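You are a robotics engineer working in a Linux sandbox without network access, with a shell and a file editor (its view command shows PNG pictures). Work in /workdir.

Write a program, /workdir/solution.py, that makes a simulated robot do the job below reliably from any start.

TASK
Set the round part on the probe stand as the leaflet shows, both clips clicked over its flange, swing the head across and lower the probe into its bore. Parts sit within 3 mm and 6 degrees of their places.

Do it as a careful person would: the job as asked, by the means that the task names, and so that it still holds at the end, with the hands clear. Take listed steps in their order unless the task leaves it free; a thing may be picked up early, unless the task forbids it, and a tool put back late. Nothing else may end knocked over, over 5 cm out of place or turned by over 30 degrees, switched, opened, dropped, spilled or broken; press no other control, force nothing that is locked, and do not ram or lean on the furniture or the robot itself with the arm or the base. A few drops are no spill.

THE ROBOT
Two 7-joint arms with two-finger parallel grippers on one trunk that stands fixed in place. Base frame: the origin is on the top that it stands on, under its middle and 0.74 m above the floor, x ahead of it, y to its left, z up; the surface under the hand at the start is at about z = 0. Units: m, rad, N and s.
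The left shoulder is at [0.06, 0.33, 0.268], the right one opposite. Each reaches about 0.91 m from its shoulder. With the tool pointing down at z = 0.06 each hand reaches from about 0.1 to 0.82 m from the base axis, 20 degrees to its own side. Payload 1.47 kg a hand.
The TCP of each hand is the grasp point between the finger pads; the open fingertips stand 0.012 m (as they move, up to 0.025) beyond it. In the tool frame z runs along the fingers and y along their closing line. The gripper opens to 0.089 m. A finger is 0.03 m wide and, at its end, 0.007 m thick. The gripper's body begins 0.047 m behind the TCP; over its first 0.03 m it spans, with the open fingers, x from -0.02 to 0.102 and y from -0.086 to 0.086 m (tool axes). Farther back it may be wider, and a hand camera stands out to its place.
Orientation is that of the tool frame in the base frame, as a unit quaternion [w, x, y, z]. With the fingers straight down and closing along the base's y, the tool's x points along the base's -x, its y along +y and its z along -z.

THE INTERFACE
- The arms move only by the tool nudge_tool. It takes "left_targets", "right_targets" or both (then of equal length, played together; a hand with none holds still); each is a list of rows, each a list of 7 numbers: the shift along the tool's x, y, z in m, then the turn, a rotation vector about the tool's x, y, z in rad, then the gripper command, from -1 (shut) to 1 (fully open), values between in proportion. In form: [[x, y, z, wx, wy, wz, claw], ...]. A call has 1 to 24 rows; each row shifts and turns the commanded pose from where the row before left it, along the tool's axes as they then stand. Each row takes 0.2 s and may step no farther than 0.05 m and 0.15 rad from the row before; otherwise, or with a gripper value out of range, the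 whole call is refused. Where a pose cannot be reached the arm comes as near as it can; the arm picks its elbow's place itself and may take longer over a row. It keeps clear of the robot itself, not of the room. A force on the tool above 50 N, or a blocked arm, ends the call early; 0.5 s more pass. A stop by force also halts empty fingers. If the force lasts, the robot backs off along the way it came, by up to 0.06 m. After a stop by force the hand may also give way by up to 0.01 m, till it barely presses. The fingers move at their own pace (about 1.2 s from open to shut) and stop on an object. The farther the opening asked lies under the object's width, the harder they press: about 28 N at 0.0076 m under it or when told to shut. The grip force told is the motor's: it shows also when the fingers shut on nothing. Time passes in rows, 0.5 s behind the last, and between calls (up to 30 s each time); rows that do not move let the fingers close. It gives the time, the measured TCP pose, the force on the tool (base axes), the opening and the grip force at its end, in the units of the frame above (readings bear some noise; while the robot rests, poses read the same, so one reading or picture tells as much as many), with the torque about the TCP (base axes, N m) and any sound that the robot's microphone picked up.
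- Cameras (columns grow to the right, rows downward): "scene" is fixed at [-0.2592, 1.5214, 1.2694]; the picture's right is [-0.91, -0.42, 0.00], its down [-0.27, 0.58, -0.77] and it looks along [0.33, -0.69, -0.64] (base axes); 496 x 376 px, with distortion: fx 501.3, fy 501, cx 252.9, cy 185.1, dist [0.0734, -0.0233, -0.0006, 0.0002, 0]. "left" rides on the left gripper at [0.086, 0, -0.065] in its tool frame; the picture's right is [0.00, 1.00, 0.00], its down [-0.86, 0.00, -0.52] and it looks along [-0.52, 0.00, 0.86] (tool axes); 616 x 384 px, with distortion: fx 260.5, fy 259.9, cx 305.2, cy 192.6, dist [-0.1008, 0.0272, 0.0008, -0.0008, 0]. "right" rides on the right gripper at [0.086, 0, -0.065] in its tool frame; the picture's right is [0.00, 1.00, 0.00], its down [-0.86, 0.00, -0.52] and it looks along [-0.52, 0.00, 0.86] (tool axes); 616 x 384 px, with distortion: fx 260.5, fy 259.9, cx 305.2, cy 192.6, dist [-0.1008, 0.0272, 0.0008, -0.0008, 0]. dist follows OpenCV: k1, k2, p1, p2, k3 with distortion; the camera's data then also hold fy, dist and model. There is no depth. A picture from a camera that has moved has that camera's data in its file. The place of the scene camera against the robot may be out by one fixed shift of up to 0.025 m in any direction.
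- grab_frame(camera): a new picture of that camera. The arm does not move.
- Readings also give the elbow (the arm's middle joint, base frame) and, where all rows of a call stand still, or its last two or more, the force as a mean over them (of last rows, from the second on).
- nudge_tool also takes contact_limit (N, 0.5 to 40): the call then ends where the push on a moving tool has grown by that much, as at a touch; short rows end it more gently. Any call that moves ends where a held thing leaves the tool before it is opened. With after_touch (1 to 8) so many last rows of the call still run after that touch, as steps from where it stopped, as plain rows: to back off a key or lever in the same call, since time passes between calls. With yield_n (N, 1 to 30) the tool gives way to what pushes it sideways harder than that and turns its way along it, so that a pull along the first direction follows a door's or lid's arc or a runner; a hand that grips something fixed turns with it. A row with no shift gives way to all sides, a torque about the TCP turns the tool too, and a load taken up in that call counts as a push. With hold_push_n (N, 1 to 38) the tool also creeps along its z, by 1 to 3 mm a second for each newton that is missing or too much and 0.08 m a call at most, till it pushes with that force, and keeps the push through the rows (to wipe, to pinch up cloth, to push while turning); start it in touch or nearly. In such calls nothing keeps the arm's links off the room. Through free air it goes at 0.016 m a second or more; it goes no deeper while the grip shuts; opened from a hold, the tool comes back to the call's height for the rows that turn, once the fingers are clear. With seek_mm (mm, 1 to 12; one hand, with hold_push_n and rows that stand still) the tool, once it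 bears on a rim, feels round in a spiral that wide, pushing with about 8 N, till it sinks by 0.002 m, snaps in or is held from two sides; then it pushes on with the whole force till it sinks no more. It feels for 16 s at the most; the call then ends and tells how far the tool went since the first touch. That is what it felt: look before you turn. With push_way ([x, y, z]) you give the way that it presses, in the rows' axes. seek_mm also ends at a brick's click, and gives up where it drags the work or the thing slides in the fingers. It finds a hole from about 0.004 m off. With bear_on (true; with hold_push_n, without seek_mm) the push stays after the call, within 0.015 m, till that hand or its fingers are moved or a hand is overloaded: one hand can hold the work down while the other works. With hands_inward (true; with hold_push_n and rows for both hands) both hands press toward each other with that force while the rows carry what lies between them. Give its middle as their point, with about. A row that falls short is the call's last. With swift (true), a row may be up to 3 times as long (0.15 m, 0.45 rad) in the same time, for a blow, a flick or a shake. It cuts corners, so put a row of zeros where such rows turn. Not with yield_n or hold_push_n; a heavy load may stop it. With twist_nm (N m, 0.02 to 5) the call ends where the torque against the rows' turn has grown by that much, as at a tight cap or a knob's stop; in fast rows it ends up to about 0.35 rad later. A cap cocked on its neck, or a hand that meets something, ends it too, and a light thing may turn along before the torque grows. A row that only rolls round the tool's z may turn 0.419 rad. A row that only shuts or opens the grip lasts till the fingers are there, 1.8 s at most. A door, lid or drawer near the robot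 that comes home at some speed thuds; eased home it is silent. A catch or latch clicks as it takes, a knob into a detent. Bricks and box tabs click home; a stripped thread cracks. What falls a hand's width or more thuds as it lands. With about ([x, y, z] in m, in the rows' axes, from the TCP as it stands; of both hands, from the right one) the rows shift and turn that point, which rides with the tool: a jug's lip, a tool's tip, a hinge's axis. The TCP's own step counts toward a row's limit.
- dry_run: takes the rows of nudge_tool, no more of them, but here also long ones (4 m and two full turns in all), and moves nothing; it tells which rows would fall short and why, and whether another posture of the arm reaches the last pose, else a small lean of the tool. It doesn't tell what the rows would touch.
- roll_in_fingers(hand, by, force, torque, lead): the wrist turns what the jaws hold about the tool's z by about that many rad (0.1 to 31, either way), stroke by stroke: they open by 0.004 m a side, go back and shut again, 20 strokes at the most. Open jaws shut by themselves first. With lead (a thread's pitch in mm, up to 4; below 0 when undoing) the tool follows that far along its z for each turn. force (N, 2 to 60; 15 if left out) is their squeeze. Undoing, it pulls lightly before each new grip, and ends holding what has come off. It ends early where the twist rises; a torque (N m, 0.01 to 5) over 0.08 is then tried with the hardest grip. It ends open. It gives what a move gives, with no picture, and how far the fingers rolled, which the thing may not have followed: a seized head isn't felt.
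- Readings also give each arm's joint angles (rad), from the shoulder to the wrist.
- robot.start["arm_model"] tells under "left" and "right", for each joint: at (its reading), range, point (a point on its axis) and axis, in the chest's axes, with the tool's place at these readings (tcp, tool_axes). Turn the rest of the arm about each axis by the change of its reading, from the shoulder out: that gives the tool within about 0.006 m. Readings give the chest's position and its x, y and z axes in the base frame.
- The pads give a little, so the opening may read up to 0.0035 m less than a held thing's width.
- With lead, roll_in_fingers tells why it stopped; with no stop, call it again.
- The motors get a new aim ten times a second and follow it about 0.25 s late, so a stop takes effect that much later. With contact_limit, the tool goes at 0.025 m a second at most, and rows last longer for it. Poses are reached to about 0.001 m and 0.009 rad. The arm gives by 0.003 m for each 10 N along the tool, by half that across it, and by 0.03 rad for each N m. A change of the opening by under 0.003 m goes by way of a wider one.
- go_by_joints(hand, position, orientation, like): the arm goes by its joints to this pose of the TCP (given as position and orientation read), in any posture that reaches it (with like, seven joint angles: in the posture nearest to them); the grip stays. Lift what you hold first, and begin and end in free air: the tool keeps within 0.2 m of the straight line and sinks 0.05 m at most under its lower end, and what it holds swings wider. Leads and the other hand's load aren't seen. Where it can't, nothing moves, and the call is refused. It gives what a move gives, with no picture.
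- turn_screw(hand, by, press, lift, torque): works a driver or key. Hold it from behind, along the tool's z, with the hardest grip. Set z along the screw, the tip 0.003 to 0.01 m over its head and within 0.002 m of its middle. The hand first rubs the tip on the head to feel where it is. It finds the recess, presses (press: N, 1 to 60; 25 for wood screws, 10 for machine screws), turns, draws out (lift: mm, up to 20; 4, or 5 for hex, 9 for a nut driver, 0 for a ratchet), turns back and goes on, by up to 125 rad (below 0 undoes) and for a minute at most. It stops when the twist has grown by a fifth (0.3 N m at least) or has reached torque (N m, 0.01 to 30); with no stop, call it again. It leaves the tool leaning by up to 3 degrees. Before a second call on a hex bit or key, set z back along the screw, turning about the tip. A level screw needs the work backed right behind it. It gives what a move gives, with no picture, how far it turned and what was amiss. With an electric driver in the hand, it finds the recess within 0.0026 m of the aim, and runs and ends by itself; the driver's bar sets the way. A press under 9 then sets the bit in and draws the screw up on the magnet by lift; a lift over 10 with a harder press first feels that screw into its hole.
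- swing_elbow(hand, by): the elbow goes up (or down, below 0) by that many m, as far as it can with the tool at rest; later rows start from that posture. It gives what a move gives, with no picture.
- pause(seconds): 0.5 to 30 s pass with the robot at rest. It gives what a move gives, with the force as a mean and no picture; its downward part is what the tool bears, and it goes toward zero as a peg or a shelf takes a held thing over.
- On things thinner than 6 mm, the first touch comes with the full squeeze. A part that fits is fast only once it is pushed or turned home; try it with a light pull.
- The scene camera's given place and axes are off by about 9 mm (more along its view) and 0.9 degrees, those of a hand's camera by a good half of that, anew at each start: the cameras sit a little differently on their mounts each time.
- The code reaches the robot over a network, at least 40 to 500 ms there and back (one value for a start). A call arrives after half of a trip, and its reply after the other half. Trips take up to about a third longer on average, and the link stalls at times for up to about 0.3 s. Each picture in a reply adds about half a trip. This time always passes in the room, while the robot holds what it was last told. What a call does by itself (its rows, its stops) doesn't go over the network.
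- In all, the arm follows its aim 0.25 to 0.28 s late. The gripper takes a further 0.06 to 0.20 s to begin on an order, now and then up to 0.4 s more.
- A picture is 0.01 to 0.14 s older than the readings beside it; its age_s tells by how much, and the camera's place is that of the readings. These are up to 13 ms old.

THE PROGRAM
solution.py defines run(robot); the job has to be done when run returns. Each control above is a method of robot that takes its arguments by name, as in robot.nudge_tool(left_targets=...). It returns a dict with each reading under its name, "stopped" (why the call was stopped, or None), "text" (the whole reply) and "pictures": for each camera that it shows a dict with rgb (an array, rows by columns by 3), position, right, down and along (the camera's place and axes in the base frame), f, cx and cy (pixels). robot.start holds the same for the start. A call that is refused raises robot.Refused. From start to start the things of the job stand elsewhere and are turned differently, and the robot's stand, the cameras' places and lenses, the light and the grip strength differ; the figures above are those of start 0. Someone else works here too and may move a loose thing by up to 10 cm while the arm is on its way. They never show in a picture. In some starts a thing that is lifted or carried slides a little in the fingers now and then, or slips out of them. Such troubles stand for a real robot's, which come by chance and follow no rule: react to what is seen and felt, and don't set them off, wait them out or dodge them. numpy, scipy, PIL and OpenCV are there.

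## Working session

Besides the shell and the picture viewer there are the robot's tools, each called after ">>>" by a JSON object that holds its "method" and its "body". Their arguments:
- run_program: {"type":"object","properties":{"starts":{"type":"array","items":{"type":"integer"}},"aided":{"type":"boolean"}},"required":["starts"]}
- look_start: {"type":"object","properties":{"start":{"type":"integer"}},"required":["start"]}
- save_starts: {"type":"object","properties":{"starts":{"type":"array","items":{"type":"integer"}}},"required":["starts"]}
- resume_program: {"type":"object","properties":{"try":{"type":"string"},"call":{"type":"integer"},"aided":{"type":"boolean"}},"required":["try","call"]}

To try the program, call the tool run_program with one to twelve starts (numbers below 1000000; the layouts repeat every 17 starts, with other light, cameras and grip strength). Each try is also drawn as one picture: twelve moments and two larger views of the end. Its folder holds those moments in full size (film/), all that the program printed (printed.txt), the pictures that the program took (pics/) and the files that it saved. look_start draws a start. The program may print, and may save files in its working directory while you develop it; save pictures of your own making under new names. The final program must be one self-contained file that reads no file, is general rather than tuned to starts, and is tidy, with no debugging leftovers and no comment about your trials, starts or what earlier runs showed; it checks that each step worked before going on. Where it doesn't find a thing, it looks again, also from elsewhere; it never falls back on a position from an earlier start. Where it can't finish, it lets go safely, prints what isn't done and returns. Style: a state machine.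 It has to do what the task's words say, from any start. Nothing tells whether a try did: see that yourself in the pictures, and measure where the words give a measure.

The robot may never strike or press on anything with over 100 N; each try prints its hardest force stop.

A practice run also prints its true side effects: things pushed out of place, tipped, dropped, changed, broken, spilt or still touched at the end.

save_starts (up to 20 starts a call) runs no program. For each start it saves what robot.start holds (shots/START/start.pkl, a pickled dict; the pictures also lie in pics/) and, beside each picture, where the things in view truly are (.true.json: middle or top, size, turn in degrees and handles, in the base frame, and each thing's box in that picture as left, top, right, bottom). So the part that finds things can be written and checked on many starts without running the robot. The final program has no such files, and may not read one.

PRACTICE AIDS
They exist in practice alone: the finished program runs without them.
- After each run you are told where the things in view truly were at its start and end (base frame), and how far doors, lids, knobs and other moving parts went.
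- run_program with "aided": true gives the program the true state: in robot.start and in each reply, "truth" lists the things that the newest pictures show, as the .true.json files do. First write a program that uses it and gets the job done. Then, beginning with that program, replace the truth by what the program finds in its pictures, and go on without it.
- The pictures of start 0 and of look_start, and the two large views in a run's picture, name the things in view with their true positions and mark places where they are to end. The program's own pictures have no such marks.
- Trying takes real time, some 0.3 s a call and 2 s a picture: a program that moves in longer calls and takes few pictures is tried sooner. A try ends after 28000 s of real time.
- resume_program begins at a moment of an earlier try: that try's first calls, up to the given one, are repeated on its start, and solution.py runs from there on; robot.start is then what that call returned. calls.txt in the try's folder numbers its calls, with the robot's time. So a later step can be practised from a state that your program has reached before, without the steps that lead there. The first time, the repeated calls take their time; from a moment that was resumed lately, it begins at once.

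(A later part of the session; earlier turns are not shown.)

```bash
cd /workdir && cat src/e_motion.py
```

```text
# ---------------------------------------------------------------- moving

class Arm:
    """One arm as the interface offers it."""

    def __init__(self, robot, side):
        self.robot, self.side, self.reply = robot, side, robot.start
        self.kinematics = Kinematics(robot.start["arm_model"][side], robot.start["chest position"])
        self.aim, self.opening, self.sounds = self.pose, FULL_GAP, []

    def reading(self, name):
        return np.array(self.reply[f"{self.side}_{name}"])

    @property
    def pose(self):
        pose = shift(self.reading("position"))
        pose[:3, :3] = Rotation.from_quat(np.roll(self.reading("orientation"), -1)).as_matrix()
        return pose

    @property
    def joints(self):
        return self.reading("joint angles")

    @property
    def gap(self):
        return float(self.reading("finger_gap"))

    def jump(self, joints):
        """Go to a posture by the joints; tells whether the controller took the move."""
        pose = self.kinematics.frames(joints)[0, 6]
        try:
            self.reply = self.robot.go_by_joints(
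                hand=self.side, position=pose[:3, 3].tolist(), like=joints.tolist(),
                orientation=np.roll(Rotation.from_matrix(pose[:3, :3]).as_quat(), 1).tolist())
        except self.robot.Refused:
            return False
        self.aim = pose
        if self.reply["stopped"]:
            self.aim = self.pose
            raise Setback(f"the arm stopped on its way ({self.reply['stopped']})")
        return True

    def nudge(self, steps, **options):
        """Play up to 24 rows; tells whether they ran to their end."""
        claw = min(2 * self.opening / FULL_GAP - 1, 1.0)
        rows = [[*map(float, step), float(claw)] for step in steps]
        self.reply = self.robot.nudge_tool(**{f"{self.side}_targets": rows}, **options)
        self.sounds += re.findall(r"\b(snap|pop|click)\b", "".join(re.findall("heard:.*", self.reply["text"])))
        for step in steps:
            self.aim = self.aim @ motion(step)
        ended_early = self.reply["stopped"] or "out of reach" in self.reply["text"]
        if ended_early or options.keys() - {"contact_limit"}:
            self.aim = self.pose
        return not ended_early

    def follow(self, poses, **options):
        """Go through some poses, one a row; tells whether the last was reached."""
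        steps = list(map(difference, [self.aim, *poses], poses))
        return all(self.nudge(steps[k:k + 24], **options) for k in range(0, len(steps), 24))

    def slide(self, pose, pace=0.015, **options):
        """Go straight to a pose by at most pace a row, slowing down toward it; tells whether it was reached."""
        whole = difference(self.aim, pose)
        count = int(2 * max(length(whole[:3]) / pace, length(whole[3:]) / min(6 * pace, 0.14))) + 2
        return self.follow(self.aim @ motion(whole * (1 - np.linspace(1, 0, count + 1)[1:, None] ** 2)), **options)

    def press(self, force, **options):
        """Push straight down until the force is there."""
        self.nudge(np.zeros((8, 6)), hold_push_n=force, push_way=(-self.aim[2, :3]).tolist(), **options)

    def grip(self, opening):
        self.opening = opening
        self.nudge(np.zeros((1, 6)))


class Pilot:
    """Takes the arm through the known world without touching anything."""

    def __init__(self, arm, world):
        self.arm, self.kinematics, self.world = arm, arm.kinematics, world
        self.random = np.random.default_rng(0)

    def link_rooms(self, frames, hand):
        """The links' room in the world, and the robot's room to itself (2 x N)."""
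        centres, radii = self.kinematics.link_spheres(frames)
        centres, radii = centres[:, self.kinematics.owner > 1], radii[self.kinematics.owner > 1]
        return (np.minimum(self.world.room_round(centres, radii), (centres[..., 2] - radii).min(1)),
                self.kinematics.self_room(frames, hand))

    def rooms(self, joints, hand):
        """The hand's room among the things and over the table, and the links' two rooms (N x 4)."""
        frames = self.kinematics.frames(joints)
        return np.stack([self.world.clearance(frames[:, 6], hand), lowest(frames[:, 6], hand),
                         *self.link_rooms(frames, hand)], 1)

    def is_natural(self, joints):
        """Postures with the elbow up and not far back: only these does the controller take as they are given."""
        return ((np.abs(joints[:, 2]) < 1.7) & (joints[:, 1] > -0.9) & (joints[:, 1] < 1.2)
                & (self.kinematics.slack(joints) > 0.04))

    def postures(self, pose, hand):
        """The postures that reach a pose with the links clear, and how awkward each is."""
        joints = self.kinematics.postures(pose)
        joints = joints[self.is_natural(joints)]
        if len(joints) == 0:
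            return joints, np.zeros(0)
        frames = self.kinematics.frames(joints)
        in_world, own = self.link_rooms(frames, hand)
        room = np.minimum(in_world - 0.012, np.minimum(5 * own, own + 0.02))
        cost = (2 * (0.565 - frames[:, 2, 2, 3]) + 0.004 / (np.clip(room, 0, 0.04) + 0.004)
                + 0.08 / np.minimum(self.kinematics.slack(joints), 0.5) + 0.1 * joints[:, 2] ** 2
                + 0.04 / (np.minimum(np.abs(joints[:, 5]), 0.5) + 0.02) + 0.6 * ramp(np.abs(joints[:, 4]), 1.2, 2.2) - 0.3)
        return joints[room > 0], cost[room > 0]

    def posture(self, poses, hand):
        """The best posture at the first pose from which the arm can slide through the others: (cost, joints) or None."""
        onward = totals = None
        for pose in poses[::-1]:
            joints, costs = self.postures(pose, hand)
            if len(joints) == 0:
                return None
            costs = costs / len(poses)
            if onward is not None:
                change = np.abs(joints[:, None] - onward).max(2)
                costs += (totals + np.where(change < 0.6, change / len(poses), np.inf)).min(1)
            onward, totals = joints, costs
        totals += 0.02 * np.square(onward - self.arm.joints).sum(1)
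        return (totals.min(), onward[totals.argmin()]) if np.isfinite(totals.min()) else None

    def take_leg(self, stop):
        """Go to a posture by the joints or, as such moves keep a wider berth from the pedestal, by short rows."""
        change = np.abs(self.arm.joints - stop).max()
        poses = self.kinematics.frames(np.linspace(self.arm.joints, stop, 25))[:, 6]
        tool = poses[:, :3, 3]
        strays = length(tool - np.linspace(tool[0], tool[-1], 25)).max() > 0.14
        if not strays and tool[:, 2].min() > min(tool[0, 2], tool[-1, 2]) - 0.03 and self.arm.jump(stop):
            return True
        if change > 0.5:
            return False
        if not self.arm.follow(poses[2::2], contact_limit=10):
            raise NoWay("the arm is held up on its route")
        return True

    def travel(self, goal, hand):
        """Go to a posture leg by leg, each checked again from where the arm truly is."""
        route = Route(self, goal, hand)
        for _ in range(48):
            stop = route.stops[0]
            if not self.take_leg(stop):
                route.stops.insert(0, (self.arm.joints + stop) / 2)
                continue
            route.stops.pop(0)
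            if not route.stops:
                return
            if np.abs(self.arm.joints - stop).max() > 0.04 and not route.goes_on_from(self.arm.joints):
                route = Route(self, goal, hand)
        raise NoWay("the arm does not keep to its route")


class Route:
    """Stops from the arm's posture to a goal: a tree of clear legs grows from each end until the two meet.

    The four kinds of room (see Pilot.rooms) each have a berth.  Near an end that is tighter, less will do.
    """

    BERTHS, WIDENING = np.array([0.016, 0.047, 0.028, 0.003]), np.array([0.08, 0.25, 0.08, 0.02])
    LEVERS, STEP = np.array([0.6, 0.6, 0.5, 0.5, 0.3, 0.3, 0.15]), 0.012

    def __init__(self, pilot, goal, hand):
        self.pilot, self.hand, self.ends = pilot, hand, np.array([pilot.arm.joints, goal])
        self.least, self.haste = pilot.rooms(self.ends, hand) - MM, 1.0
        self.nodes, self.parents, self.sides = self.ends, np.array([-1, -1]), np.array([0, 1])
        path = self.ends if self.are_open(self.ends[:1], self.ends[1:])[0] else self.search()
        self.stops = list(self.shortened(self.shortened(path[::-1])[::-1])[1:])

    def span(self, starts, ends):
        return length((starts - ends) * self.LEVERS)

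    def is_clear(self, joints, tolerance):
        away = self.haste * self.span(joints[:, None], self.ends)[..., None]
        need = np.maximum(self.least + self.WIDENING * away, np.minimum(self.least + 0.4 * away, 0)).min(1)
        return (self.pilot.rooms(joints, self.hand) > np.minimum(need, self.BERTHS) - tolerance).all(1)

    def advance(self, starts, targets, tolerance=0.0):
        """How far each straight leg stays clear."""
        reached, going = starts.copy(), np.arange(len(starts))
        while len(going):
            here, there = reached[going, None], targets[going, None]
            shares = np.minimum(np.arange(1, 9) * self.STEP / (self.span(here, there) + 1e-9), 1)
            joints = here + shares[..., None] * (there - here)
            count = self.is_clear(joints.reshape(-1, 7), tolerance).reshape(-1, 8).cumprod(1).sum(1)
            reached[going[count > 0]] = joints[count > 0, count[count > 0] - 1]
            going = going[(count == 8) & (shares[:, -1] < 1)]
        return reached

    def are_open(self, starts, targets, tolerance=0.0):
        return self.span(self.advance(starts, targets, tolerance), targets) < 1e-6

    def goes_on_from(self, joints):
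        return self.are_open(joints[None], self.stops[0][None], 3 * MM)[0]

    def ways_out(self, joints):
        """Postures like this one with the tool drawn back, upward or both."""
        pose, found = self.pilot.kinematics.frames(joints)[0, 6], [joints]
        for back, up in ((0.05, 0), (0.1, 0), (0, 0.06), (0.06, 0.06), (0, 0.15), (0.1, 0.12), (0, 0.28), (0.1, 0.22)):
            options = self.pilot.kinematics.postures(shift(0, 0, up) @ pose @ shift(0, 0, -back))
            if len(options) and pose[2, 3] + up < 0.45:
                found.append(options[np.square(options - joints).sum(1).argmin()])
        return np.array(found)

    def samples(self, side, spread):
        """Postures round one tree, some of them toward the other."""
        random, own, other = self.pilot.random, self.nodes[self.sides == side], self.nodes[self.sides != side]
        along = random.uniform(-1, 0.7, (80, 1)).clip(0)
        joints = random.choice(own, 80) * (1 - along) + random.choice(other, 80) * along
        joints += random.normal(size=joints.shape) * random.uniform(0.1, 1, along.shape) * spread
        return joints[self.pilot.kinematics.frames(joints)[:, 6, 2, 3] < 0.55]

    def grow(self, side, targets):
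        """Extend one tree toward the targets; gives the node that comes nearest to each."""
        own = np.flatnonzero(self.sides == side)
        nearest = own[self.span(targets[:, None], self.nodes[own]).argmin(1)]
        reached = self.advance(self.nodes[nearest], targets)
        moved = self.span(reached, self.nodes[nearest]) > 0
        self.parents = np.concatenate([self.parents, nearest[moved]])
        self.sides = np.concatenate([self.sides, np.full(moved.sum(), side)])
        nearest[moved] = len(self.nodes) + np.arange(moved.sum())
        self.nodes = np.vstack([self.nodes, reached[moved]])
        return nearest

    def branch(self, node):
        """The postures from a node's root to it."""
        return [] if node < 0 else self.branch(self.parents[node]) + [self.nodes[node]]

    def search(self):
        for k in range(160):
            side, self.haste = k % 2, np.interp(k, (40, 100), (1, 0.25))
            targets = self.ways_out(self.ends[side]) if k < 2 else self.samples(side, min(0.2 + 0.03 * k, 0.9))
            tips = self.grow(side, targets[self.pilot.is_natural(targets)][:24])
            paths = [np.array(self.branch(a)[:-1] + self.branch(b)[::-1])
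                     for a, b in zip(tips, self.grow(1 - side, self.nodes[tips]))
                     if self.span(self.nodes[a], self.nodes[b]) < 1e-6]
            if paths:
                return min(paths, key=lambda path: self.span(path[:-1], path[1:]).sum())[::1 - 2 * side]
        raise NoWay("no clear way for the arm")

    def shortened(self, path):
        """The path with each leg led as far along it as is clear."""
        points = np.vstack([np.linspace(a, b, 4)[:-1] for a, b in zip(path, path[1:])] + [path[-1:]])
        kept = [0]
        while kept[-1] < len(points) - 1:
            later = points[kept[-1] + 1:]
            is_open = self.are_open(np.tile(points[kept[-1]], (len(later), 1)), later)
            kept.append(kept[-1] + 1 + np.flatnonzero(is_open).max(initial=0))
        return points[kept]
```

```bash
cd /workdir && cat src/f_vision.py src/g_lookout.py
```

```text
# ---------------------------------------------------------------- seeing

class Camera:
    """A hand camera: its lens, how it truly sits on its mount, and how the table looks to it."""

    def __init__(self, data):
        self.focal, self.centre = np.array([data["f"], data["fy"]]), np.array([data["cx"], data["cy"]])
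        self.distortion = np.array(data["dist"])
        self.size = np.array(data["rgb"].shape[1::-1])
        self.correction = np.eye(4)
        self.gains, self.table_green = np.ones(3), 0.055
        coarse = np.indices(self.size // 4).T * 4 + 1.5
        flat = cv2.undistortPoints(((coarse - self.centre) / self.focal).reshape(-1, 1, 2), np.eye(3), self.distortion)
        rays = np.dstack([flat.reshape(coarse.shape), np.ones(coarse.shape[:2])])
        self.rays = rays / length(rays)[..., None]

    def project(self, points):
        """Pixels of points in the camera's own axes."""
        depth = np.maximum(points[..., 2], 1e-3)
        x, y = (points[..., 0] / depth).clip(-3, 3), (points[..., 1] / depth).clip(-3, 3)
        k1, k2, p1, p2, k3 = self.distortion
        square = x * x + y * y
        scale = np.where(points[..., 2] > 1e-3, 1 + square * (k1 + square * (k2 + square * k3)), 1e3)
        bent = [x * scale + 2 * p1 * x * y + p2 * (square + 2 * x * x),
                y * scale + 2 * p2 * x * y + p1 * (square + 2 * y * y)]
        return np.stack(bent, -1) * self.focal + self.centre

    def learn_table(self, pictures):
        """Take the greenest of the common colours for the table, and balance the colours on it."""
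        rgb = np.vstack([cv2.GaussianBlur(p.rgb, (0, 0), 1.5)[::3, ::3].reshape(-1, 3) for p in pictures])
        red, green, blue = np.log(rgb[(rgb.min(1) > 40) & (rgb.max(1) < 245)]).T
        tint = np.stack([green - (red + blue) / 2, red - blue], 1)
        counts, greens, warmths = np.histogram2d(*tint.T, (np.arange(-0.2, 0.3, 0.004), np.arange(-0.6, 0.6, 0.008)))
        counts = ndimage.gaussian_filter(counts, 2)
        peaks = np.argwhere((counts == ndimage.maximum_filter(counts, 7)) & (counts > 0.25 * counts.max()))
        peak = np.array([greens[peaks[-1, 0]], warmths[peaks[-1, 1]]])
        greenness, warmth = np.median(tint[(np.abs(tint - peak) < (0.02, 0.05)).all(1)], 0)
        self.gains = np.exp([-warmth / 2, -greenness, warmth / 2]).astype(np.float32)
        self.table_green = float(np.clip(greenness - np.median(tint[tint[:, 0] < greenness - 0.03, 0]), 0.04, 0.08))


class Picture:
    """A picture with the camera's place; what the robot's own spheres cover counts as unseen."""

    def __init__(self, camera, data, blockers):
        self.camera, self.rgb = camera, data["rgb"].astype(np.float32)
        self.stated = shift(data["position"])
        self.stated[:3, :3] = Rotation.from_matrix(np.stack([data["right"], data["down"], data["along"]], 1)).as_matrix()
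        centres = apply(inverse(self.pose), blockers[:, :3])
        tangents = np.sqrt(np.maximum(np.square(centres).sum(1) - np.square(blockers[:, 3] + 2 * MM), 1e-6))
        self.open = ~(camera.rays @ centres.T > tangents).any(2)
        self.open[[0, -1]] = self.open[:, [0, -1]] = False

    @property
    def pose(self):
        return self.stated @ self.camera.correction

    @property
    def eye(self):
        return self.pose[:3, 3]

    def project(self, points):
        return self.camera.project(apply(inverse(self.pose), points))

    def shows(self, pixels):
        column, row = np.moveaxis((pixels.clip(0, self.camera.size - 1) / 4).astype(int), -1, 0)
        return self.open[row, column]

    @cached_property
    def channels(self):
        """Brightness (1 on the table), greenness (0 on grey things, 1 on the table), warmth and redness."""
        rgb = cv2.GaussianBlur(self.rgb, (0, 0), 0.6) * self.camera.gains
        red, green, blue = np.moveaxis(rgb, -1, 0)
        bright = (red + green + blue) / 3 + 3
        greenness = cv2.GaussianBlur(green - (red + blue) / 2, (0, 0), 1.0) / self.camera.table_green + bright
        is_table = (np.abs(greenness / bright - 1) < 0.4) & (np.abs(red - blue) < 0.06 * bright) & (bright > 50)
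        level = np.percentile(bright[is_table], 60) if is_table.mean() > 0.02 else np.float32(125)
        return bright / level, greenness / level, ((red + green) / 2 - blue) / level, (red - green) / level

    @cached_property
    def colours(self):
        """For each colour, how surely each pixel shows it (0 to 1)."""
        bright, green, warm, red = self.channels
        green, warm, red = green / bright, warm / (bright + 0.1), red / (bright + 0.1)
        plain = ramp(np.abs(warm), 0.3, 0.15)
        dark_line = ramp(bright / cv2.morphologyEx(bright, cv2.MORPH_CLOSE, np.ones((7, 7))), 0.88, 0.74)
        table = (ramp(green, 0.3, 0.7) * ramp(np.abs(warm), 0.2, 0.1) * ramp(bright, 0.3, 0.45) * ramp(bright, 1.6, 1.4)
                 * (1 - dark_line))
        grey = plain * ramp(green, 0.8, 0.4)
        dark, pale = ramp(bright, 0.95, 0.65) * (1 - table) * plain, grey * ramp(bright, 0.6, 1.0)
        maps = {"table": table, "other": 1 - table, "dark": dark, "light": ramp(bright, 0.4, 0.8),
                "pale": pale, "dull": 1 - pale, "slate": grey * ramp(warm, 0.02, -0.03) * ramp(bright, 0.4, 0.6),
                "glass": ramp(green, 0.4, 1.2) * plain,
                "pit": ramp(bright / cv2.medianBlur(cv2.blur(bright, (15, 15)), 3), 0.95, 0.6),
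                "brass": ramp(warm, 0.12, 0.5) * ramp(red - 0.7 * warm, 0.12, 0),
                "red": ramp(red, 0.12, 0.55) * ramp(red - warm, -0.1, 0.1)}
        shown = np.kron(self.open, np.ones((4, 4), bool))
        return {name: np.where(shown, image, 0.3).astype(np.float16) for name, image in maps.items()}

    def colour_at(self, colour, points):
        pixels = (self.project(points) + 0.5).clip(0, self.camera.size - 1).astype(int)
        return self.colours[colour][pixels[..., 1], pixels[..., 0]].astype(np.float32)

    @cached_property
    def contrasts(self):
        """For each colour, an image that drops at the edge of a patch of that colour."""
        bright, green, warm, red = self.channels
        return {"brass": warm, "red": red, "steel": -0.4 * green, "pale": bright - 0.3 * green,
                "light": bright, "dark": -bright}

    def outline(self, kind, pose):
        """Points along the thing's silhouette and marks: colour, points in its frame, pixels, outward normals, size."""
        pieces = [piece for piece in kind.shape.pieces if piece.colour]
        marks = [m for m in kind.marks if apply(inverse(pose), self.eye)[2] > m.heights[0]]
        hulls = []
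        for piece in pieces + marks:
            pixels = self.project(apply(pose, piece.vertices))
            order = cv2.convexHull(pixels.astype(np.float32), returnPoints=False).ravel()
            sides = np.roll(pixels[order], -1, 0) - pixels[order]
            hulls.append((piece, order, pixels[order], sides[:, ::-1] * [1, -1] / (length(sides)[:, None] + 1e-9)))
        for index, (piece, order, corners, normals) in enumerate(hulls):
            run = np.concatenate([[0], np.cumsum(length(np.roll(corners, -1, 0) - corners))])
            if not 8 < run[-1] < 3000:
                continue
            where = np.interp(np.linspace(0, run[-1], int(np.clip(run[-1] / 2.5, 12, 70)), endpoint=False),
                              run, np.arange(len(run)))
            side, part = where.astype(int), (where % 1)[:, None]
            points = piece.vertices[order[side]] * (1 - part) + piece.vertices[np.roll(order, -1)[side]] * part
            pixels = self.project(apply(pose, points))
            keep = self.shows(pixels)
            for other, _, other_corners, other_normals in hulls[:len(pieces) * (index < len(pieces))]:
                if other is not piece:
                    beyond = (pixels + 1.5 * normals[side])[:, None] - other_corners
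                    keep &= (beyond * other_normals).sum(-1).max(1) > 0.5
            if keep.any():
                yield piece.colour, points[keep], pixels[keep], normals[side][keep], run[-1] / np.pi

    def edges(self, kind, pose, reach):
        """Outline points, their normals, the pixels where edges show within reach, and whether one does."""
        offsets = np.arange(-reach - 1.25, reach + 1.3, 0.5)
        found = [(np.zeros((0, 3)), np.zeros((0, 2)), np.zeros((0, 2)), np.zeros(0, bool))]
        for colour, points, pixels, normals, size in self.outline(kind, pose):
            if reach > 3 and size < 2 * reach:
                continue
            across = (pixels[:, None] + offsets[:, None] * normals[:, None]).astype(np.float32)
            profile = cv2.remap(self.contrasts[colour], across, None, cv2.INTER_CUBIC)
            drop, at = profile[:, :-3] - profile[:, 3:], offsets[:-3] + 0.75
            best = (drop / (1 + 0.5 * (at / reach) ** 2))[:, 1:-1].argmax(1) + 1
            before, top, after = (drop[np.arange(len(drop)), best + k] for k in (-1, 0, 1))
            bend = np.minimum(before + after - 2 * top, -1e-6)
            offset = at[best] + 0.25 * ((before - after) / bend).clip(-2, 2)
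            found.append((points, normals, pixels + offset[:, None] * normals, (top > 0.045) & (np.abs(offset) < reach)))
        return [np.concatenate(column) for column in zip(*found)]

    def support(self, kind, pose, within=1.0):
        """The share of the thing's outline along which the picture shows an edge."""
        points, normals, seen, shown = self.edges(kind, pose, 2.5)
        off = ((self.project(apply(pose, points)) - seen) * normals).sum(1)
        return (shown / (1 + (off / within) ** 4)).sum() / max(len(points), 25)


def likeness(samples, poses, pictures):
    """How well the colours fit (0 to 1), for each picture and pose."""
    return np.array([np.mean([picture.colour_at(colour, apply(poses, points)).mean(-1)
                              for colour, points in samples.items()], 0) for picture in pictures])


def agreed_likeness(samples, poses, pictures):
    """The likeness mainly in the three pictures that fit best, as the others may have something in the way.

    Bare table seen where the thing's main colour should be counts against it in any picture.
    """
    scores = likeness(samples, poses, pictures)
    bare = likeness({"table": next(iter(samples.values()))}, poses, pictures)
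    return 0.8 * np.sort(scores, 0)[-3:].mean(0) + 0.2 * scores.mean(0) - 0.4 * bare.max(0)


def looseness(kind):
    """How far a first guess of a pose may be off, along and about each of the thing's axes."""
    leans = bool(kind.waists)
    return np.array([1, 1, 1, leans, leans, not kind.is_round]) * np.repeat([4 * MM, 8 * DEG], 3)


def fit(kind, pose, pictures, reaches=(3, 2, 1.5), play=None, calibrate=False, tethered=False):
    """Move a pose until its outline lies on the pictures' edges; the camera's mount may be fitted along.

    Each of the six rows of play is one way, and how far, the pose may be off.  A tethered fit stays near the given
    pose, and lets all edges be a little out alike: shading does that, and one picture would take it for distance.
    """
    camera = pictures[0].camera
    play = block_diag(np.diag(looseness(kind)) if play is None else play,
                      np.diag(np.repeat([4 * MM, 0.5 * DEG], 3) * calibrate))
    about, trials = shift(0, 0, kind.anchor), np.vstack([np.zeros(12), play * 0.01])
    gone, tether, swell = np.zeros(13), 10 * tethered, 0.7 * tethered
    for reach in reaches:
        rows = []
        for picture in pictures:
            points, normals, seen, shown = picture.edges(kind, pose, reach)
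            views = inverse(picture.pose @ motion(trials[:, 6:])) @ pose @ about @ motion(trials[:, :6]) @ inverse(about)
            rows.append(((camera.project(apply(views, points[shown])) - seen[shown]) * normals[shown]).sum(-1))
        off = np.hstack(rows)
        slopes = np.vstack([(off[1:] - off[0]) / 0.01, np.full(off.shape[1], swell)])
        off, step = off[0] + swell * gone[12], np.zeros(13)
        for scale in reach * np.array([1, 0.7, 0.5, 0.35, 0.3, 0.3]):
            weighted = slopes / (1 + ((off + step @ slopes) / scale) ** 2)
            step = -np.linalg.solve(weighted @ slopes.T + (2 + tether) * np.eye(13), weighted @ off + tether * gone)
        gone += step
        pose = pose @ about @ motion(step[:12] @ play[:, :6]) @ inverse(about)
        camera.correction = camera.correction @ motion(step[:12] @ play[:, 6:])
    return pose


def calibrated(pose, near, far):
    """The stand's pose on the table, fitted together with the camera's mount."""
    pose, play = shift(0, 0, -pose[2, 3]) @ pose, np.diag(looseness(STAND) * [1, 1, 0, 0, 0, 1])
    pose = fit(STAND, pose, near, (14, 8), play, calibrate=True)
    views = near + [picture for picture in far if likeness(STAND.samples, pose[None], [picture]) > 0.6]
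    return fit(STAND, pose, views, (5, 3, 2, 1.5, 1.5), play, calibrate=True)


def settled(kind, pose, pictures):
    """A pose that is about on the table is set right onto it, squarely if it is nearly so, and fitted there."""
    axis = pose[:3, 2] * (UP if pose[2, 2] > np.cos(8 * DEG) else 1 - UP if kind.is_round and abs(pose[2, 2]) < 0.15 else 1)
    middle = apply(pose, kind.shape.middle)
    square = shift(middle) @ motion([0, 0, 0, *np.cross(pose[:3, 2], axis / length(axis))]) @ shift(-middle) @ pose
    gap = apply(square, kind.shape.vertices)[:, 2].min()
    if abs(gap) > 4 * MM:
        return pose
    x, y, z = square[:3, :3]
    play = block_diag(np.array([x, y, 0 * z]) * 3 * MM, np.array([0 * x, 0 * y, z]) * 4 * DEG)
    return fit(kind, shift(0, 0, -gap) @ square, pictures, (2, 1.5), play)


def rated(kind, pose, pictures):
    """The thing that fits the pictures near a pose; its quality tells how well it does."""
    scores = likeness(kind.samples, pose[None], pictures)[:, 0]
    views = [pictures[k] for k in np.argsort(-scores)[:4] if scores[k] > max(0.55, 0.75 * scores.max())]
    if len(views) < 2:
        return Thing(kind, pose, 0.0)
    pose = fit(kind, pose, views)
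    support = np.sort([view.support(kind, pose) for view in views])[-3:].mean()
    return Thing(kind, settled(kind, pose, views), support * agreed_likeness(kind.samples, pose[None], pictures)[0])


def is_gone(thing, pictures):
    """Whether a picture shows bare table where the thing should be."""
    return likeness({"table": next(iter(thing.kind.samples.values()))}, thing.pose[None], pictures).max() > 0.8


def likely_spots(kind, pictures, centre, radius):
    """Places within a circle where the pictures hint at a thing of this kind, the likeliest first."""
    pace = np.clip(kind.shape.reach / 12, 3 * MM, 9 * MM)
    span = np.arange(-radius, radius, pace)
    heights = np.arange(0.007, 0.08, 0.005) if kind.anchor else [0.0]
    spots = np.stack(np.meshgrid(centre[0] + span, centre[1] + span, heights), -1).reshape(-1, 3)
    spots = spots[length(spots[:, :2] - centre[:2]) < radius]
    if kind.anchor:
        middle = {colour: points[:1] for colour, points in kind.hint.items()}
        spots = spots[np.sort(likeness(middle, shift(spots), pictures), 0)[-2:].mean(0) > 0.4]
    scores = agreed_likeness(kind.hint, shift(spots), pictures)
    spots = spots[np.argsort(-scores)[:(scores > 0.35).sum()]]
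    while len(spots):
        yield spots[0]
        spots = spots[length(spots - spots[0]) > 0.6 * kind.shape.reach]


def guesses(kind, spot, pictures, random):
    """A few different poses near a spot whose colours fit well."""
    count = 4000 if kind.anchor else 40 if kind.is_round else 6000
    poses = shift(spot + random.normal(size=(count, 3)) * 0.09 * kind.shape.reach * [1, 1, kind.anchor > 0])
    if kind.anchor:
        poses[:, :3, :3] = Rotation.random(count, random).as_matrix()
    else:
        poses = poses @ turn(2, random.uniform(-np.pi, np.pi, count))
    about = shift(0, 0, kind.anchor)
    corners = kind.shape.vertices[::4]

    def merit(anchored):
        own = anchored.reshape(-1, 4, 4) @ inverse(about)
        sunk = ramp(apply(own, corners)[..., 2].min(1), -2 * MM, -12 * MM)
        return (agreed_likeness(kind.samples, own, pictures) - sunk).reshape(anchored.shape[:-2])

    poses = poses[np.argsort(-merit(poses))]
    directions = np.round(1.5 * poses[:, :3, 2 if kind.anchor else 0])
    poses = poses[np.unique(directions, axis=0, return_index=True)[1]]
    play = looseness(kind) * (np.array([0.6, 0.6, 0.6, 2, 2, 2]) if kind.anchor else np.array([1, 1, 0, 0, 0, 1]))
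    for scale in np.geomspace(1, 0.15, 10):
        steps = random.normal(size=(len(poses), 30, 6)) * play * scale * (np.arange(30) > 0)[:, None]
        tried = poses[:, None] @ motion(steps)
        merits = merit(tried)
        best = np.argsort(-merits.max(1))[:max(int(0.75 * len(poses)), 10)]
        poses = tried[best, merits[best].argmax(1)]
    if kind.anchor and kind.is_round:
        poses = np.stack([poses, poses @ turn(0, np.pi) @ shift(0, 0, 5 * MM)], 1).reshape(-1, 4, 4)
    axes, chosen = slice(2, 3) if kind.is_round else slice(0, 3), []
    for pose in poses:
        if all(np.abs(pose[:3, axes] - other[:3, axes]).max() > 0.5 for other in chosen):
            chosen.append(pose)
    return [pose @ inverse(about) for pose in chosen[:4]]


def find(kind, pictures, centre, radius, most=1):
    """Up to so many things of a kind within a circle, the one that fits the pictures best first."""
    random = np.random.default_rng(0)
    spots = itertools.islice(likely_spots(kind, pictures, centre, radius), 2 * most + 3)
    found = [rated(kind, pose, pictures) for spot in spots for pose in guesses(kind, spot, pictures, random)]
    things = []
    for thing in sorted(found, key=lambda t: -t.quality):
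        if thing.quality > 0.25 and not any(thing.overlaps(other) for other in things):
            things.append(thing)
    return things[:most]


def find_head(column, pictures):
    """The head as it stands on the column: swung by some angle and let down by some way."""
    poses = (column @ turn(2, np.arange(-4, 97, 2) * DEG)[:, None] @ shift(np.arange(0, -56, -5)[:, None] * MM * UP))
    poses = poses.reshape(-1, 4, 4)
    play = np.diag([0, 0, 6 * MM, 0, 0, 3 * DEG])
    pose = fit(HEAD, poses[likeness(HEAD.samples, poses, pictures).mean(0).argmax()], pictures, (10, 6, 3, 2), play)
    return Thing(HEAD, pose, np.mean([picture.support(HEAD, pose, within=2.5) for picture in pictures]))


class Lookout:
    """Brings the hand camera to places from which it sees what is asked for."""

    MOUNT = np.array([0.086, 0.0, -0.065])
    SQUINT = 21 * DEG       # between the fingers' direction and the line of sight to the open part of a picture

    def __init__(self, robot, pilot):
        self.robot, self.pilot, self.arm, self.world = robot, pilot, pilot.arm, pilot.world
        self.camera = Camera(robot.start["pictures"][self.arm.side])

    def snap(self):
        data = self.robot.grab_frame(camera=self.arm.side)["pictures"][self.arm.side]
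        fingers = finger_spheres(self.arm.gap) if self.arm.opening else finger_spheres(self.arm.gap + 6 * MM, fine=True)
        centres, radii = self.arm.kinematics.link_spheres(self.arm.kinematics.frames(self.arm.joints))
        blockers = np.column_stack([np.vstack([apply(self.arm.pose, fingers[:, :3]), centres[0]]),
                                    np.concatenate([fingers[:, 3], radii])])
        return Picture(self.camera, data, blockers)

    def look(self, points, distance, lean=30 * DEG, earlier=(), without=(), yaw=None):
        """A picture of some points, leaning by about so much, from another side than the earlier pictures."""
        target, hand = np.mean(points, 0), hand_spheres(FULL_GAP)
        yaws, leans, spans = (grid.ravel() for grid in np.meshgrid(
            np.arange(24) * 15 * DEG, np.array([-55, -42, -30, -15, 0, 15, 30]) * DEG, [1, 1.3]))
        poses = (shift(target) @ turn(2, yaws) @ turn(1, np.pi + leans) @ shift(-distance * spans[:, None] * UP)
                 @ turn(1, self.SQUINT) @ shift(-self.MOUNT))
        eyes = apply(poses, self.MOUNT)
        lines = points[:, None] + (eyes[:, None, None] - points[:, None]) * np.geomspace(0.03, 1, 24)[:, None]
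        hidden = (self.world.altered(without).distance(lines) < 0).any(-1).mean(-1)
        costs = 6 * hidden + (np.abs(np.abs(leans) - lean) / (20 * DEG)) ** 2 + 2 * (spans - 1)
        if yaw is not None:
            costs += np.abs(wrap(yaws - yaw))
        for picture in earlier:
            former = (picture.eye - target) / length(picture.eye - target)
            costs += 3 * ramp(np.arccos(((eyes - target) @ former / length(eyes - target)).clip(-1, 1)), 50 * DEG, 0)
        room = np.minimum(self.world.clearance(poses, hand), lowest(poses, hand) - 0.035)
        costs = np.where(room > 0.014, costs + 0.01 / np.maximum(room, 0.01), np.inf)
        options = []
        for k in np.argsort(costs)[:min(np.isfinite(costs).sum(), 80)]:
            posture = self.pilot.posture([poses[k]], hand)
            if posture:
                options.append((costs[k] + posture[0] + 0.25 * np.abs(posture[1] - self.arm.joints).max(), posture[1]))
            if len(options) == 10:
                break
        if self.arm.opening != FULL_GAP:
            self.arm.grip(FULL_GAP)
        for _, joints in sorted(options, key=lambda option: option[0])[:4]:
            with contextlib.suppress(NoWay):
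                self.pilot.travel(joints, hand)
                return self.snap()
        raise NoWay("no place to look from")

    def look_round(self, points, count=3, distance=0.16, without=(), earlier=()):
        pictures = []
        for _ in range(count):
            pictures.append(self.look(points, distance, earlier=[*earlier, *pictures], without=without))
        return pictures
```

```bash
cd /workdir && cat src/h_grasp.py src/i_fitter.py
```

```text
# ---------------------------------------------------------------- choosing grips

SPINS = np.arange(24) * 15 * DEG
SLANTS = np.array([0, 30, -30, 55, -55, 78, -78]) * DEG


@dataclass
class Holds:
    """Tool poses in a thing's frame that pinch it (spins x holds), with each hold's tilt and how unsure it is."""
    kind: Kind
    width: float
    poses: np.ndarray
    tilts: np.ndarray
    costs: np.ndarray

    @property
    def wings(self):
        """The pieces that stand out beyond what is pinched."""
        return [piece for piece in self.kind.shape.pieces if length(piece.vertices[:, :2]).max() > self.width / 2 + MM]


def pinches(kind, waist, frames, steepest):
    """The holds on a waist in each of some frames, with the tool tilted by up to so many degrees from its axis."""
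    tilts, across, along = (grid.ravel() for grid in np.meshgrid(
        np.arange(-steepest, min(steepest + 1, 180), 10) * DEG, np.arange(-24, 25, 3) * MM,
        np.arange(-12, 20, 1.5) * MM, indexing="ij"))
    width, (low, high) = 2 * waist.radii[0], waist.heights
    tip = fingertip(width)
    poses = shift(0, 0, (low + high) / 2) @ turn(1, np.pi + tilts) @ shift(np.stack([across, 0 * across, along - tip], 1))
    line = apply(inverse(poses), np.linspace(low + MM, high - MM, 30)[:, None] * UP)
    inside = np.minimum(PAD_HALF_WIDTH - np.abs(line[..., 0]), tip - line[..., 2])
    bite = np.sqrt(ramp(inside, 0.5 * MM, 5 * MM)).mean(1) * (high - low - 2 * MM)
    costs, keep = (7 * MM / np.maximum(bite, MM)) ** 2 + 0.3 * (across / PAD_HALF_WIDTH) ** 2, bite > 3 * MM
    return Holds(kind, width, frames[:, None] @ poses[keep], tilts[keep], costs[keep])


def holds_round(thing, waist, steepest):
    """The holds all round a waist; on a lying thing most of them close about level."""
    nearly_level = np.array([-10, -5, 5, 10, 170, 175, 185, 190]) * DEG
    spins = SPINS if thing.is_upright else np.concatenate([SPINS, nearly_level]) + heading(thing.pose[2, :2])
    return pinches(thing.kind, waist, turn(2, spins), steepest)


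def all_holds(thing):
    """The holds that will do to carry a thing as it stands or lies, be it by its two ends."""
    if thing.is_upright:
        return [holds_round(thing, thing.kind.waists[0], 90)]
    half = thing.kind.shape.middle[2]
    ends = shift(0, 0, half) @ turn(0, np.array([-1, 1]) * np.pi / 2)
    return [*(holds_round(thing, waist, 180) for waist in thing.kind.waists),
            pinches(thing.kind, Round((-4, 4), half / MM), ends, 180)]


@dataclass
class Access:
    """One way for the hand to come to a thing or to its seat."""
    grip: np.ndarray        # the tool's pose there
    lift: np.ndarray        # the straight way from there into free air
    joints: np.ndarray      # the posture at the end of that way
    hold: np.ndarray        # the tool's pose in the thing's frame
    width: float
    opening: float


class Accesses:
    """All the ways to have the fingers on a thing at one pose, with a cost for each spin and hold.

    The fingertips are checked for all of them at once, the hand and the arm only for those that come into question.
    A thing that may drop into its seat is held higher by as much as keeps the fingertips off the rim.
    """

    DOUBT = 0.15            # the cost of each check that is still to be made

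    def __init__(self, pilot, world, holds, pose, play=3 * MM, slants=SLANTS, drop=0.0):
        self.pilot, self.holds, self.slants, self.opening = pilot, holds, slants, holds.width + 2 * play
        self.others, self.outline = world, apply(pose, holds.kind.shape.vertices[::2])
        self.world = world.altered(added=[Thing(Kind("wings", Shape(*holds.wings)), pose)] if holds.wings else [])
        self.opened, self.shut = finger_spheres(self.opening, fine=True), finger_spheres(holds.width, fine=True)
        self.hand = hand_spheres(self.opening)
        self.grips, self.lifts = pose @ holds.poses, np.zeros(holds.poses.shape[:2] + (3,))
        self.checks = np.zeros(holds.poses.shape[:2], int)
        tips, open_tips = (part[(part[:, 3] < 2 * MM) & (np.abs(part[:, 0]) > 0.013)] for part in (self.shut, self.opened))
        raised = np.clip(pose[2, 3] + PEG_LENGTH + 3 * MM - lowest(self.grips, tips), 0, drop)
        self.grips[..., 2, 3] += raised
        above_table = np.minimum(2 * (lowest(self.grips, np.vstack([tips, open_tips])) - 0.4 * MM),
                                 lowest(self.grips, HAND_BODY) - 5 * MM)
        self.room = self.room_left(self.grips, np.minimum(above_table, 0.012), ((tips, MM),))
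        lean = np.arccos(-self.grips[..., 2, 2].clip(-1, 1))
        self.costs = 0.3 * (lean / (45 * DEG)) ** 2 + 100 * raised + self.tightness(self.room) + 3 * self.DOUBT
        for snag in world.snags:
            off = np.abs(self.grips - snag)
            self.costs += 1.5 * ramp(off[..., :3, :3].max((-1, -2)), 0.7, 0) * (length(off[..., :3, 3]) < 0.04)

    @staticmethod
    def tightness(room):
        return np.where(room > 0, 1.2 * MM / (np.abs(room) + 0.4 * MM), np.inf)

    def room_left(self, grips, room, parts):
        """What is left of the room once some more parts of the hand, each with its berth, have been checked."""
        room = room.copy()
        for part, berth in parts:
            left = room > 0
            if left.any():
                room[left] = np.minimum(room[left], self.world.clearance(grips[left], part) - berth)
        return room

    def can_leave(self, lift):
        """Whether the thing itself comes no nearer to its neighbours on this way; out of a hole it leads straight up."""
        room = self.others.distance(self.outline + np.linspace(0, 1, 7)[:, None, None] * lift, 0.01).min(1)
        return room.min() > min(room[0] - MM, 4 * MM) and (room[0] > -4 * MM or lift[2] > 0.99 * length(lift))

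    def body_costs(self, group):
        """What it costs in addition to have room for the gripper's body."""
        grips, before = self.grips[group], self.room[group]
        room = np.where(self.pilot.kinematics.hand_room(grips, self.hand) > MM, before, 0)
        self.room[group] = self.room_left(grips, room, ((HAND_BODY, 4 * MM),))
        return self.tightness(self.room[group]) - self.tightness(before)

    def way_costs(self, group):
        """What it costs in addition to have room for the fingers and a way out, in the plane between the pads."""
        grips = self.grips[group]
        room = self.room_left(grips, self.room[group], ((self.opened, MM), (self.shut, MM)))
        lifts, best = np.zeros((len(grips), 3)), np.full(len(grips), np.inf)
        level = np.cross(UP, grips[0, :3, 1])
        level /= length(level) + 1e-9
        for slant in self.slants:
            lift = np.cos(slant) * np.cross(grips[0, :3, 1], level) + np.sin(slant) * level
            lift, extra = lift * (0.045 + 0.02 * abs(np.sin(slant))), 0.3 * slant ** 2
            left = np.where(self.tightness(room) + extra < best, room, 0)
            if not (left > 0).any() or lift[2] < 0.01 or not self.can_leave(lift):
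                continue
            left[self.pilot.kinematics.hand_room(shift(lift) @ grips, self.hand) < MM] = 0
            for share, berth in ((1, 7 * MM), (0.7, 4 * MM), (0.4, 4 * MM), (0.2, 4 * MM)):
                left = self.room_left(shift(share * lift) @ grips, left, ((HAND_BODY, berth), (self.opened, MM)))
            costs = self.tightness(left) + extra
            lifts[costs < best], best = lift, np.minimum(costs, best)
        self.lifts[group] = lifts
        return best - self.tightness(self.room[group])

    def checked(self, spin, hold):
        """The access, if all has been checked for it; otherwise one more check is made, for it and its like."""
        grip, lift, done = self.grips[spin, hold], self.lifts[spin, hold], self.checks[spin, hold]
        alike = (self.holds.tilts == self.holds.tilts[hold]) & np.isfinite(self.costs[spin]) & (self.checks[spin] == done)
        if done == 0:
            costs = self.body_costs((spin, alike))
        elif done == 1:
            alike &= length(self.grips[spin, :, :3, 3] - grip[:3, 3]) < 8 * MM
            costs = self.way_costs((spin, alike))
        else:
            posture = self.pilot.posture([shift(lift) @ grip, grip], self.hand)
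            if posture and done > 2:
                return Access(grip, lift, posture[1], self.holds.poses[spin, hold], self.holds.width, self.opening)
            costs = max(posture[0] - 0.5, 0) if posture else np.inf
        self.costs[spin, alike] += costs - self.DOUBT
        self.checks[spin, alike] += 1
        return None

    def best(self):
        """The cheapest access, if there is any."""
        while np.isfinite(self.costs.min()):
            access = self.checked(*np.unravel_index(self.costs.argmin(), self.costs.shape))
            if access:
                return access
        return None


def accesses_to(seat, pilot, world, holds):
    """A thing goes straight down into a hole; onto the table it may come at a slant."""
    return Accesses(pilot, world, holds, seat.pose, slants=SLANTS[:1] if seat.depth else SLANTS, drop=seat.drop)


@dataclass
class Transfer:
    cost: float
    pick: Access
    put: Access
    goal: Seat


def best_transfer(picks, puts, goal, limit):
    """The cheapest pair of accesses with one hold; None if there is none under the limit."""
    while True:
        totals = picks.costs + (puts.costs.min(0) if goal.any_spin else puts.costs) + picks.holds.costs
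        spin, hold = np.unravel_index(totals.argmin(), totals.shape)
        if not totals[spin, hold] < limit:
            return None
        pick = picks.checked(spin, hold)
        put = pick and puts.checked(puts.costs[:, hold].argmin() if goal.any_spin else spin, hold)
        if put:
            return Transfer(totals[spin, hold], pick, put, goal)


class Planner:
    """Chooses the next move of a thing: to its seat, upright into the holder, or to a better place on the table."""

    LIMIT, FAIR, HOLDER_TOLL, TABLE_TOLL = 16.0, 5.0, 0.7, 1.0

    def __init__(self, pilot, thing, seat, play):
        self.pilot, self.world, self.thing, self.play = pilot, pilot.world.altered([thing]), thing, play
        self.holds = holds_round(thing, thing.kind.waists[0], 90)
        goals = [(0.0, seat)]
        if thing.kind.anchor and not thing.is_upright:
            goals += [(self.HOLDER_TOLL, hole) for holder in self.world.things if holder.kind is HOLDER
                      for hole in holes_of(holder, thing.kind) if not any(map(hole.is_taken_by, self.world.things))]
        self.goals = [(toll, goal, accesses_to(goal, pilot, self.world, self.holds)) for toll, goal in goals]

    def picks(self, holds, pose):
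        return Accesses(self.pilot, self.world, holds, pose, self.play)

    def best(self):
        direct = self.onward(self.thing.pose, self.LIMIT)
        if direct and direct.cost < self.FAIR:
            return direct
        return self.detour(direct.cost - self.TABLE_TOLL) or direct if direct else self.detour()

    def onward(self, pose, limit):
        """The best transfer from a pose into a hole."""
        picks, best = self.picks(self.holds, pose), None
        for toll, goal, puts in self.goals:
            transfer = best_transfer(picks, puts, goal, limit - toll)
            if transfer:
                limit = transfer.cost = transfer.cost + toll
                best = transfer
        return best

    def open_spots(self):
        """A few open places on the table that the arm reaches with ease."""
        spots = self.world.clutter.ground[::2, ::2].reshape(-1, 3)
        low, high = (self.world.distance(spots + z * UP, 0.16) for z in (0.015, 0.16))
        reach = length(spots - self.pilot.kinematics.base[:3, 3])
        costs = (3 * ramp(low, 0.08, 0.04) + 2 * ramp(high, 0.16, 0.06) + 3 * ramp(reach, 0.3, 0.16)
                 + 3 * ramp(reach, 0.42, 0.56) + 2 * length(spots - self.thing.middle))
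        costs[low < self.thing.kind.shape.reach + 0.008] = np.inf
        for _ in range(3):
            if np.isfinite(costs.min()):
                yield spots[costs.argmin()]
                costs[length(spots - spots[costs.argmin()]) < 0.08] = np.inf

    def resting_places(self):
        """Seats on the table with the thing lying as it does now, its top end more or less toward the arm."""
        thing = self.thing
        centred = shift(-thing.middle * [1, 1, 0]) @ thing.pose
        for spot in self.open_spots():
            if thing.is_upright and thing.kind.is_round:
                yield Seat("the table", thing.kind, shift(spot) @ centred)
                continue
            toward_arm = heading(self.pilot.kinematics.base[:3, 3] - spot) - heading(thing.pose[:3, 2])
            for aside in np.array([0, 45, -45, 90, -90]) * DEG:
                yield Seat("the table", thing.kind, shift(spot) @ turn(2, toward_arm + aside) @ centred, any_spin=False)

    def detour(self, limit=1.5 * LIMIT):
        """The best transfer to a place on the table from which there is a good way on."""
        picks = [self.picks(holds, self.thing.pose) for holds in all_holds(self.thing)]
        picks, best = [accesses for accesses in picks if accesses.best()], None
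        for goal in self.resting_places() if picks else ():
            onward = self.onward(goal.pose, min(limit - 1.5, self.LIMIT))
            for accesses in picks if onward else ():
                puts = accesses_to(goal, self.pilot, self.world, accesses.holds)
                transfer = best_transfer(accesses, puts, goal, limit - onward.cost)
                if transfer:
                    best, limit = transfer, transfer.cost + onward.cost
            if best and limit < best.cost + self.FAIR:
                break
        return best


def knob_access(pilot, head, way):
    """A grip on the head's knob from above with which the hand can follow the head through some poses."""
    width, lift, options = 2 * KNOB.radii[0], 0.045 * UP, []
    hand, world = hand_spheres(width + 0.024), pilot.world.altered([head])
    for spin in SPINS:
        hold = shift(KNOB.at + (KNOB.heights[0] + 0.012 + fingertip(width)) * UP) @ turn(2, spin) @ turn(1, np.pi)
        grips = np.array([shift(lift) @ way[0], *way, shift(lift) @ way[-1]]) @ hold
        posture = world.clearance(grips, hand).min() > 6 * MM and pilot.posture(grips, hand)
        if posture:
            access = Access(grips[1], lift, posture[1], hold, width, width + 0.024)
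            options.append((posture[0] + 0.3 * abs(np.cos(spin)), access))
    if not options:
        raise NoWay("the hand cannot get at the head's knob")
    return min(options, key=lambda option: option[0])[1]


# ---------------------------------------------------------------- handling

class Fitter:
    """Takes hold of things and puts them into seats, checking by sight, touch and sound."""

    TOUCH, PUSH, DRAG = 4.0, 8.0, 13.0      # forces: a first contact, pressing home, and the most for anything that slides

    def __init__(self, pilot, lookout):
        self.pilot, self.lookout, self.arm, self.world = pilot, lookout, pilot.arm, pilot.world
        self.thing = None       # what the fingers hold
        self.in_hand = None     # its pose in the tool's frame
        self.as_seen = None     # that pose as the hand camera makes it out
        self.access = None      # how the hand came to where it works now
        self.attempt = None     # the last access that it set out for
        self.width = 0.0

    @property
    def held_pose(self):
        return self.arm.pose @ self.in_hand

    @property
    def has_hold(self):
        return -4 * MM < self.arm.gap - self.width < 2 * MM

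    def check_hold(self):
        if not self.has_hold:
            raise Setback(f"the {self.thing.kind.name} has left the fingers")

    def loaded_hand(self):
        """The hand with what it holds, as spheres."""
        shape = self.thing.kind.shape
        return np.vstack([hand_spheres(self.arm.gap), np.insert(apply(self.in_hand, shape.core[::2]), 3, 0.4 * shape.reach, 1)])

    def take(self, thing, access):
        """Close the fingers on a thing."""
        self.attempt = access
        self.arm.grip(access.opening)
        self.pilot.travel(access.joints, hand_spheres(access.opening))
        if is_gone(thing, [self.lookout.snap()]):
            raise Setback(f"the {thing.kind.name} has been moved")
        self.access, self.width = access, access.width
        self.arm.slide(access.grip, 0.01, contact_limit=self.TOUCH)
        if length(self.arm.pose[:3, 3] - access.grip[:3, 3]) > 2.5 * MM:
            raise Setback(f"the fingers touched something on their way to the {thing.kind.name}")
        self.arm.grip(0)
        if not self.has_hold:
            raise Setback(f"the fingers did not close on the {thing.kind.name}")
        self.thing, self.in_hand = thing, inverse(access.hold)
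        self.in_hand[[0, 2], 3] += difference(self.arm.pose, access.grip)[[0, 2]]

    def withdraw(self):
        """Leave the place of the last grip the way the hand came."""
        lift, done = self.access.lift, self.arm.aim[:3, 3] - self.access.grip[:3, 3]
        if not self.arm.slide(shift(lift * max(1 - done @ lift / (lift @ lift), 0)) @ self.arm.aim, contact_limit=self.DRAG):
            raise Setback("the hand is caught, or has lost its load")
        self.access = None

    def let_go(self):
        """Open the fingers where they are and leave."""
        self.arm.grip(self.access.opening)
        self.thing = None
        self.withdraw()

    def pick(self, thing, access):
        self.take(thing, access)
        self.as_seen = self.see_load(self.in_hand)
        self.world.things.remove(thing)
        self.withdraw()
        self.check_hold()

    def see_load(self, guess):
        """The held thing's pose in the tool's frame, by the hand camera.  If it has slid, then most likely downward."""
        kind, picture, pose = self.thing.kind, self.lookout.snap(), self.arm.pose @ guess
        closing, down = guess[1, :3], -pose[2, :3]
        down = down - (down @ closing) * closing
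        play = block_diag(np.array([down * 4, np.cross(down, closing) * 1.5, closing * 0.5]) * MM,
                          np.outer([4 * DEG, 0, 0], closing))
        near, far = (fit(kind, pose, [picture], reaches, play, tethered=True)
                     for reaches in ((3, 2, 2, 1.5), (12, 8, 5, 3, 2, 1.5)))
        return inverse(self.arm.pose) @ (far if picture.support(kind, far) > picture.support(kind, near) + 0.15 else near)

    def note_slide(self):
        """Look whether the thing sits in the fingers as it did, and take note if it does not."""
        seen, core = self.see_load(self.as_seen), self.thing.kind.shape.core
        if length(apply(seen, core) - apply(self.as_seen, core)).max() > 2 * MM:
            self.in_hand, self.as_seen = seen @ inverse(self.as_seen) @ self.in_hand, seen

    def access_with_load(self, seat):
        poses = turn(2, SPINS if seat.any_spin else [0])[:, None] @ inverse(self.in_hand)
        holds = Holds(seat.kind, self.width, poses, np.zeros(1), np.zeros(1))
        return accesses_to(seat, self.pilot, self.world, holds).best()

    def adapted(self, seat, access):
        """The access for the thing as it now sits in the fingers; if it has tipped too far, it goes in as it is."""
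        goal, foot = access.grip @ inverse(access.hold), seat.kind.shape.pieces[0].vertices.mean(0)
        grip = goal @ inverse(self.in_hand)
        if length(difference(grip, access.grip)[3:]) > 5 * DEG:
            other = self.access_with_load(seat)
            if other:
                return other
            grip = shift(apply(goal, foot) - apply(access.grip @ self.in_hand, foot)) @ access.grip
        return replace(access, grip=grip, hold=inverse(self.in_hand))

    def carry(self, seat, access):
        """Bring the held thing over its seat; gives the access that fits it there."""
        for _ in range(3):
            joints = access.joints
            self.pilot.travel(joints, self.loaded_hand())
            self.check_hold()
            self.note_slide()
            access = self.adapted(seat, access)
            if access.joints is joints:
                return access
        raise Setback(f"the {seat.kind.name} keeps sliding in the fingers")

    def put(self, seat, planned):
        """Set the held thing into a seat and let go of it."""
        self.attempt = planned
        self.access = self.carry(seat, planned)
        grip, lift = self.access.grip, self.access.lift
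        drop = (grip @ self.in_hand)[2, 3] - seat.pose[2, 3]
        self.arm.sounds.clear()
        self.arm.slide(shift(lift) @ grip, contact_limit=self.TOUCH)
        if self.arm.slide(shift(lift * (seat.depth - drop + 5 * MM) / lift[2]) @ grip, contact_limit=self.TOUCH):
            lag = (self.arm.aim - self.arm.pose)[:2, 3].clip(-MM, MM)
            self.arm.slide(shift(*lag, 0 if drop > MM else -2.5 * MM) @ grip, 0.004, contact_limit=self.TOUCH)
        self.check_hold()
        if seat.depth:
            self.work_in(seat)
        if seat.clicks:
            self.click_home()
        self.thing.pose = shift(0, 0, seat.pose[2, 3] - self.held_pose[2, 3]) @ self.held_pose
        self.world.things.append(self.thing)
        self.let_go()
        if seat.clicks and not self.has_clicked:
            raise Setback(f"{seat.name} has sprung out again")

    def work_in(self, seat):
        """A thing that stands on a rim is pressed, and then felt into its hole."""
        for force, options in ((6.0, {}), (self.PUSH, {"seek_mm": 5})):
            if self.arm.pose[2, 3] > self.access.grip[2, 3] + (4 if seat.clicks else 2) * MM and not self.has_clicked:
                self.arm.press(force, **options)
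        self.check_hold()
        if seat.kind.anchor and self.arm.pose[2, 3] > self.access.grip[2, 3] + 6 * MM:
            raise Setback(f"the {seat.kind.name} does not go into its hole")

    @property
    def has_clicked(self):
        return self.arm.sounds[-1:] == ["snap"]

    def click_home(self):
        """Press the clip down, harder each time, until it is heard to snap in."""
        for force in (5.0, self.PUSH, self.DRAG):
            if not self.has_clicked:
                self.arm.press(force)
        if not self.has_clicked:
            raise Setback("the clip does not click home")

    def set_down(self):
        """With nowhere to take it, lower the held thing until it rests on what is under it."""
        over = self.arm.aim
        self.arm.slide(shift(0, 0, -lowest(over, self.loaded_hand()) - 0.01) @ over, contact_limit=self.TOUCH)
        self.arm.grip(self.width + 8 * MM)
        self.thing = None
        self.arm.slide(over, contact_limit=self.DRAG)

    def move_head(self, head, way):
        """Take the head by its knob through some poses, or as far as it goes."""
        self.take(head, knob_access(self.pilot, head, way[::4]))
        hold = inverse(head.pose) @ self.arm.pose
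        self.arm.follow(way[1:] @ hold, contact_limit=self.DRAG)
        self.access = replace(self.access, grip=self.arm.pose)
        head.pose = self.arm.pose @ inverse(hold)
        self.check_hold()
        self.let_go()
```

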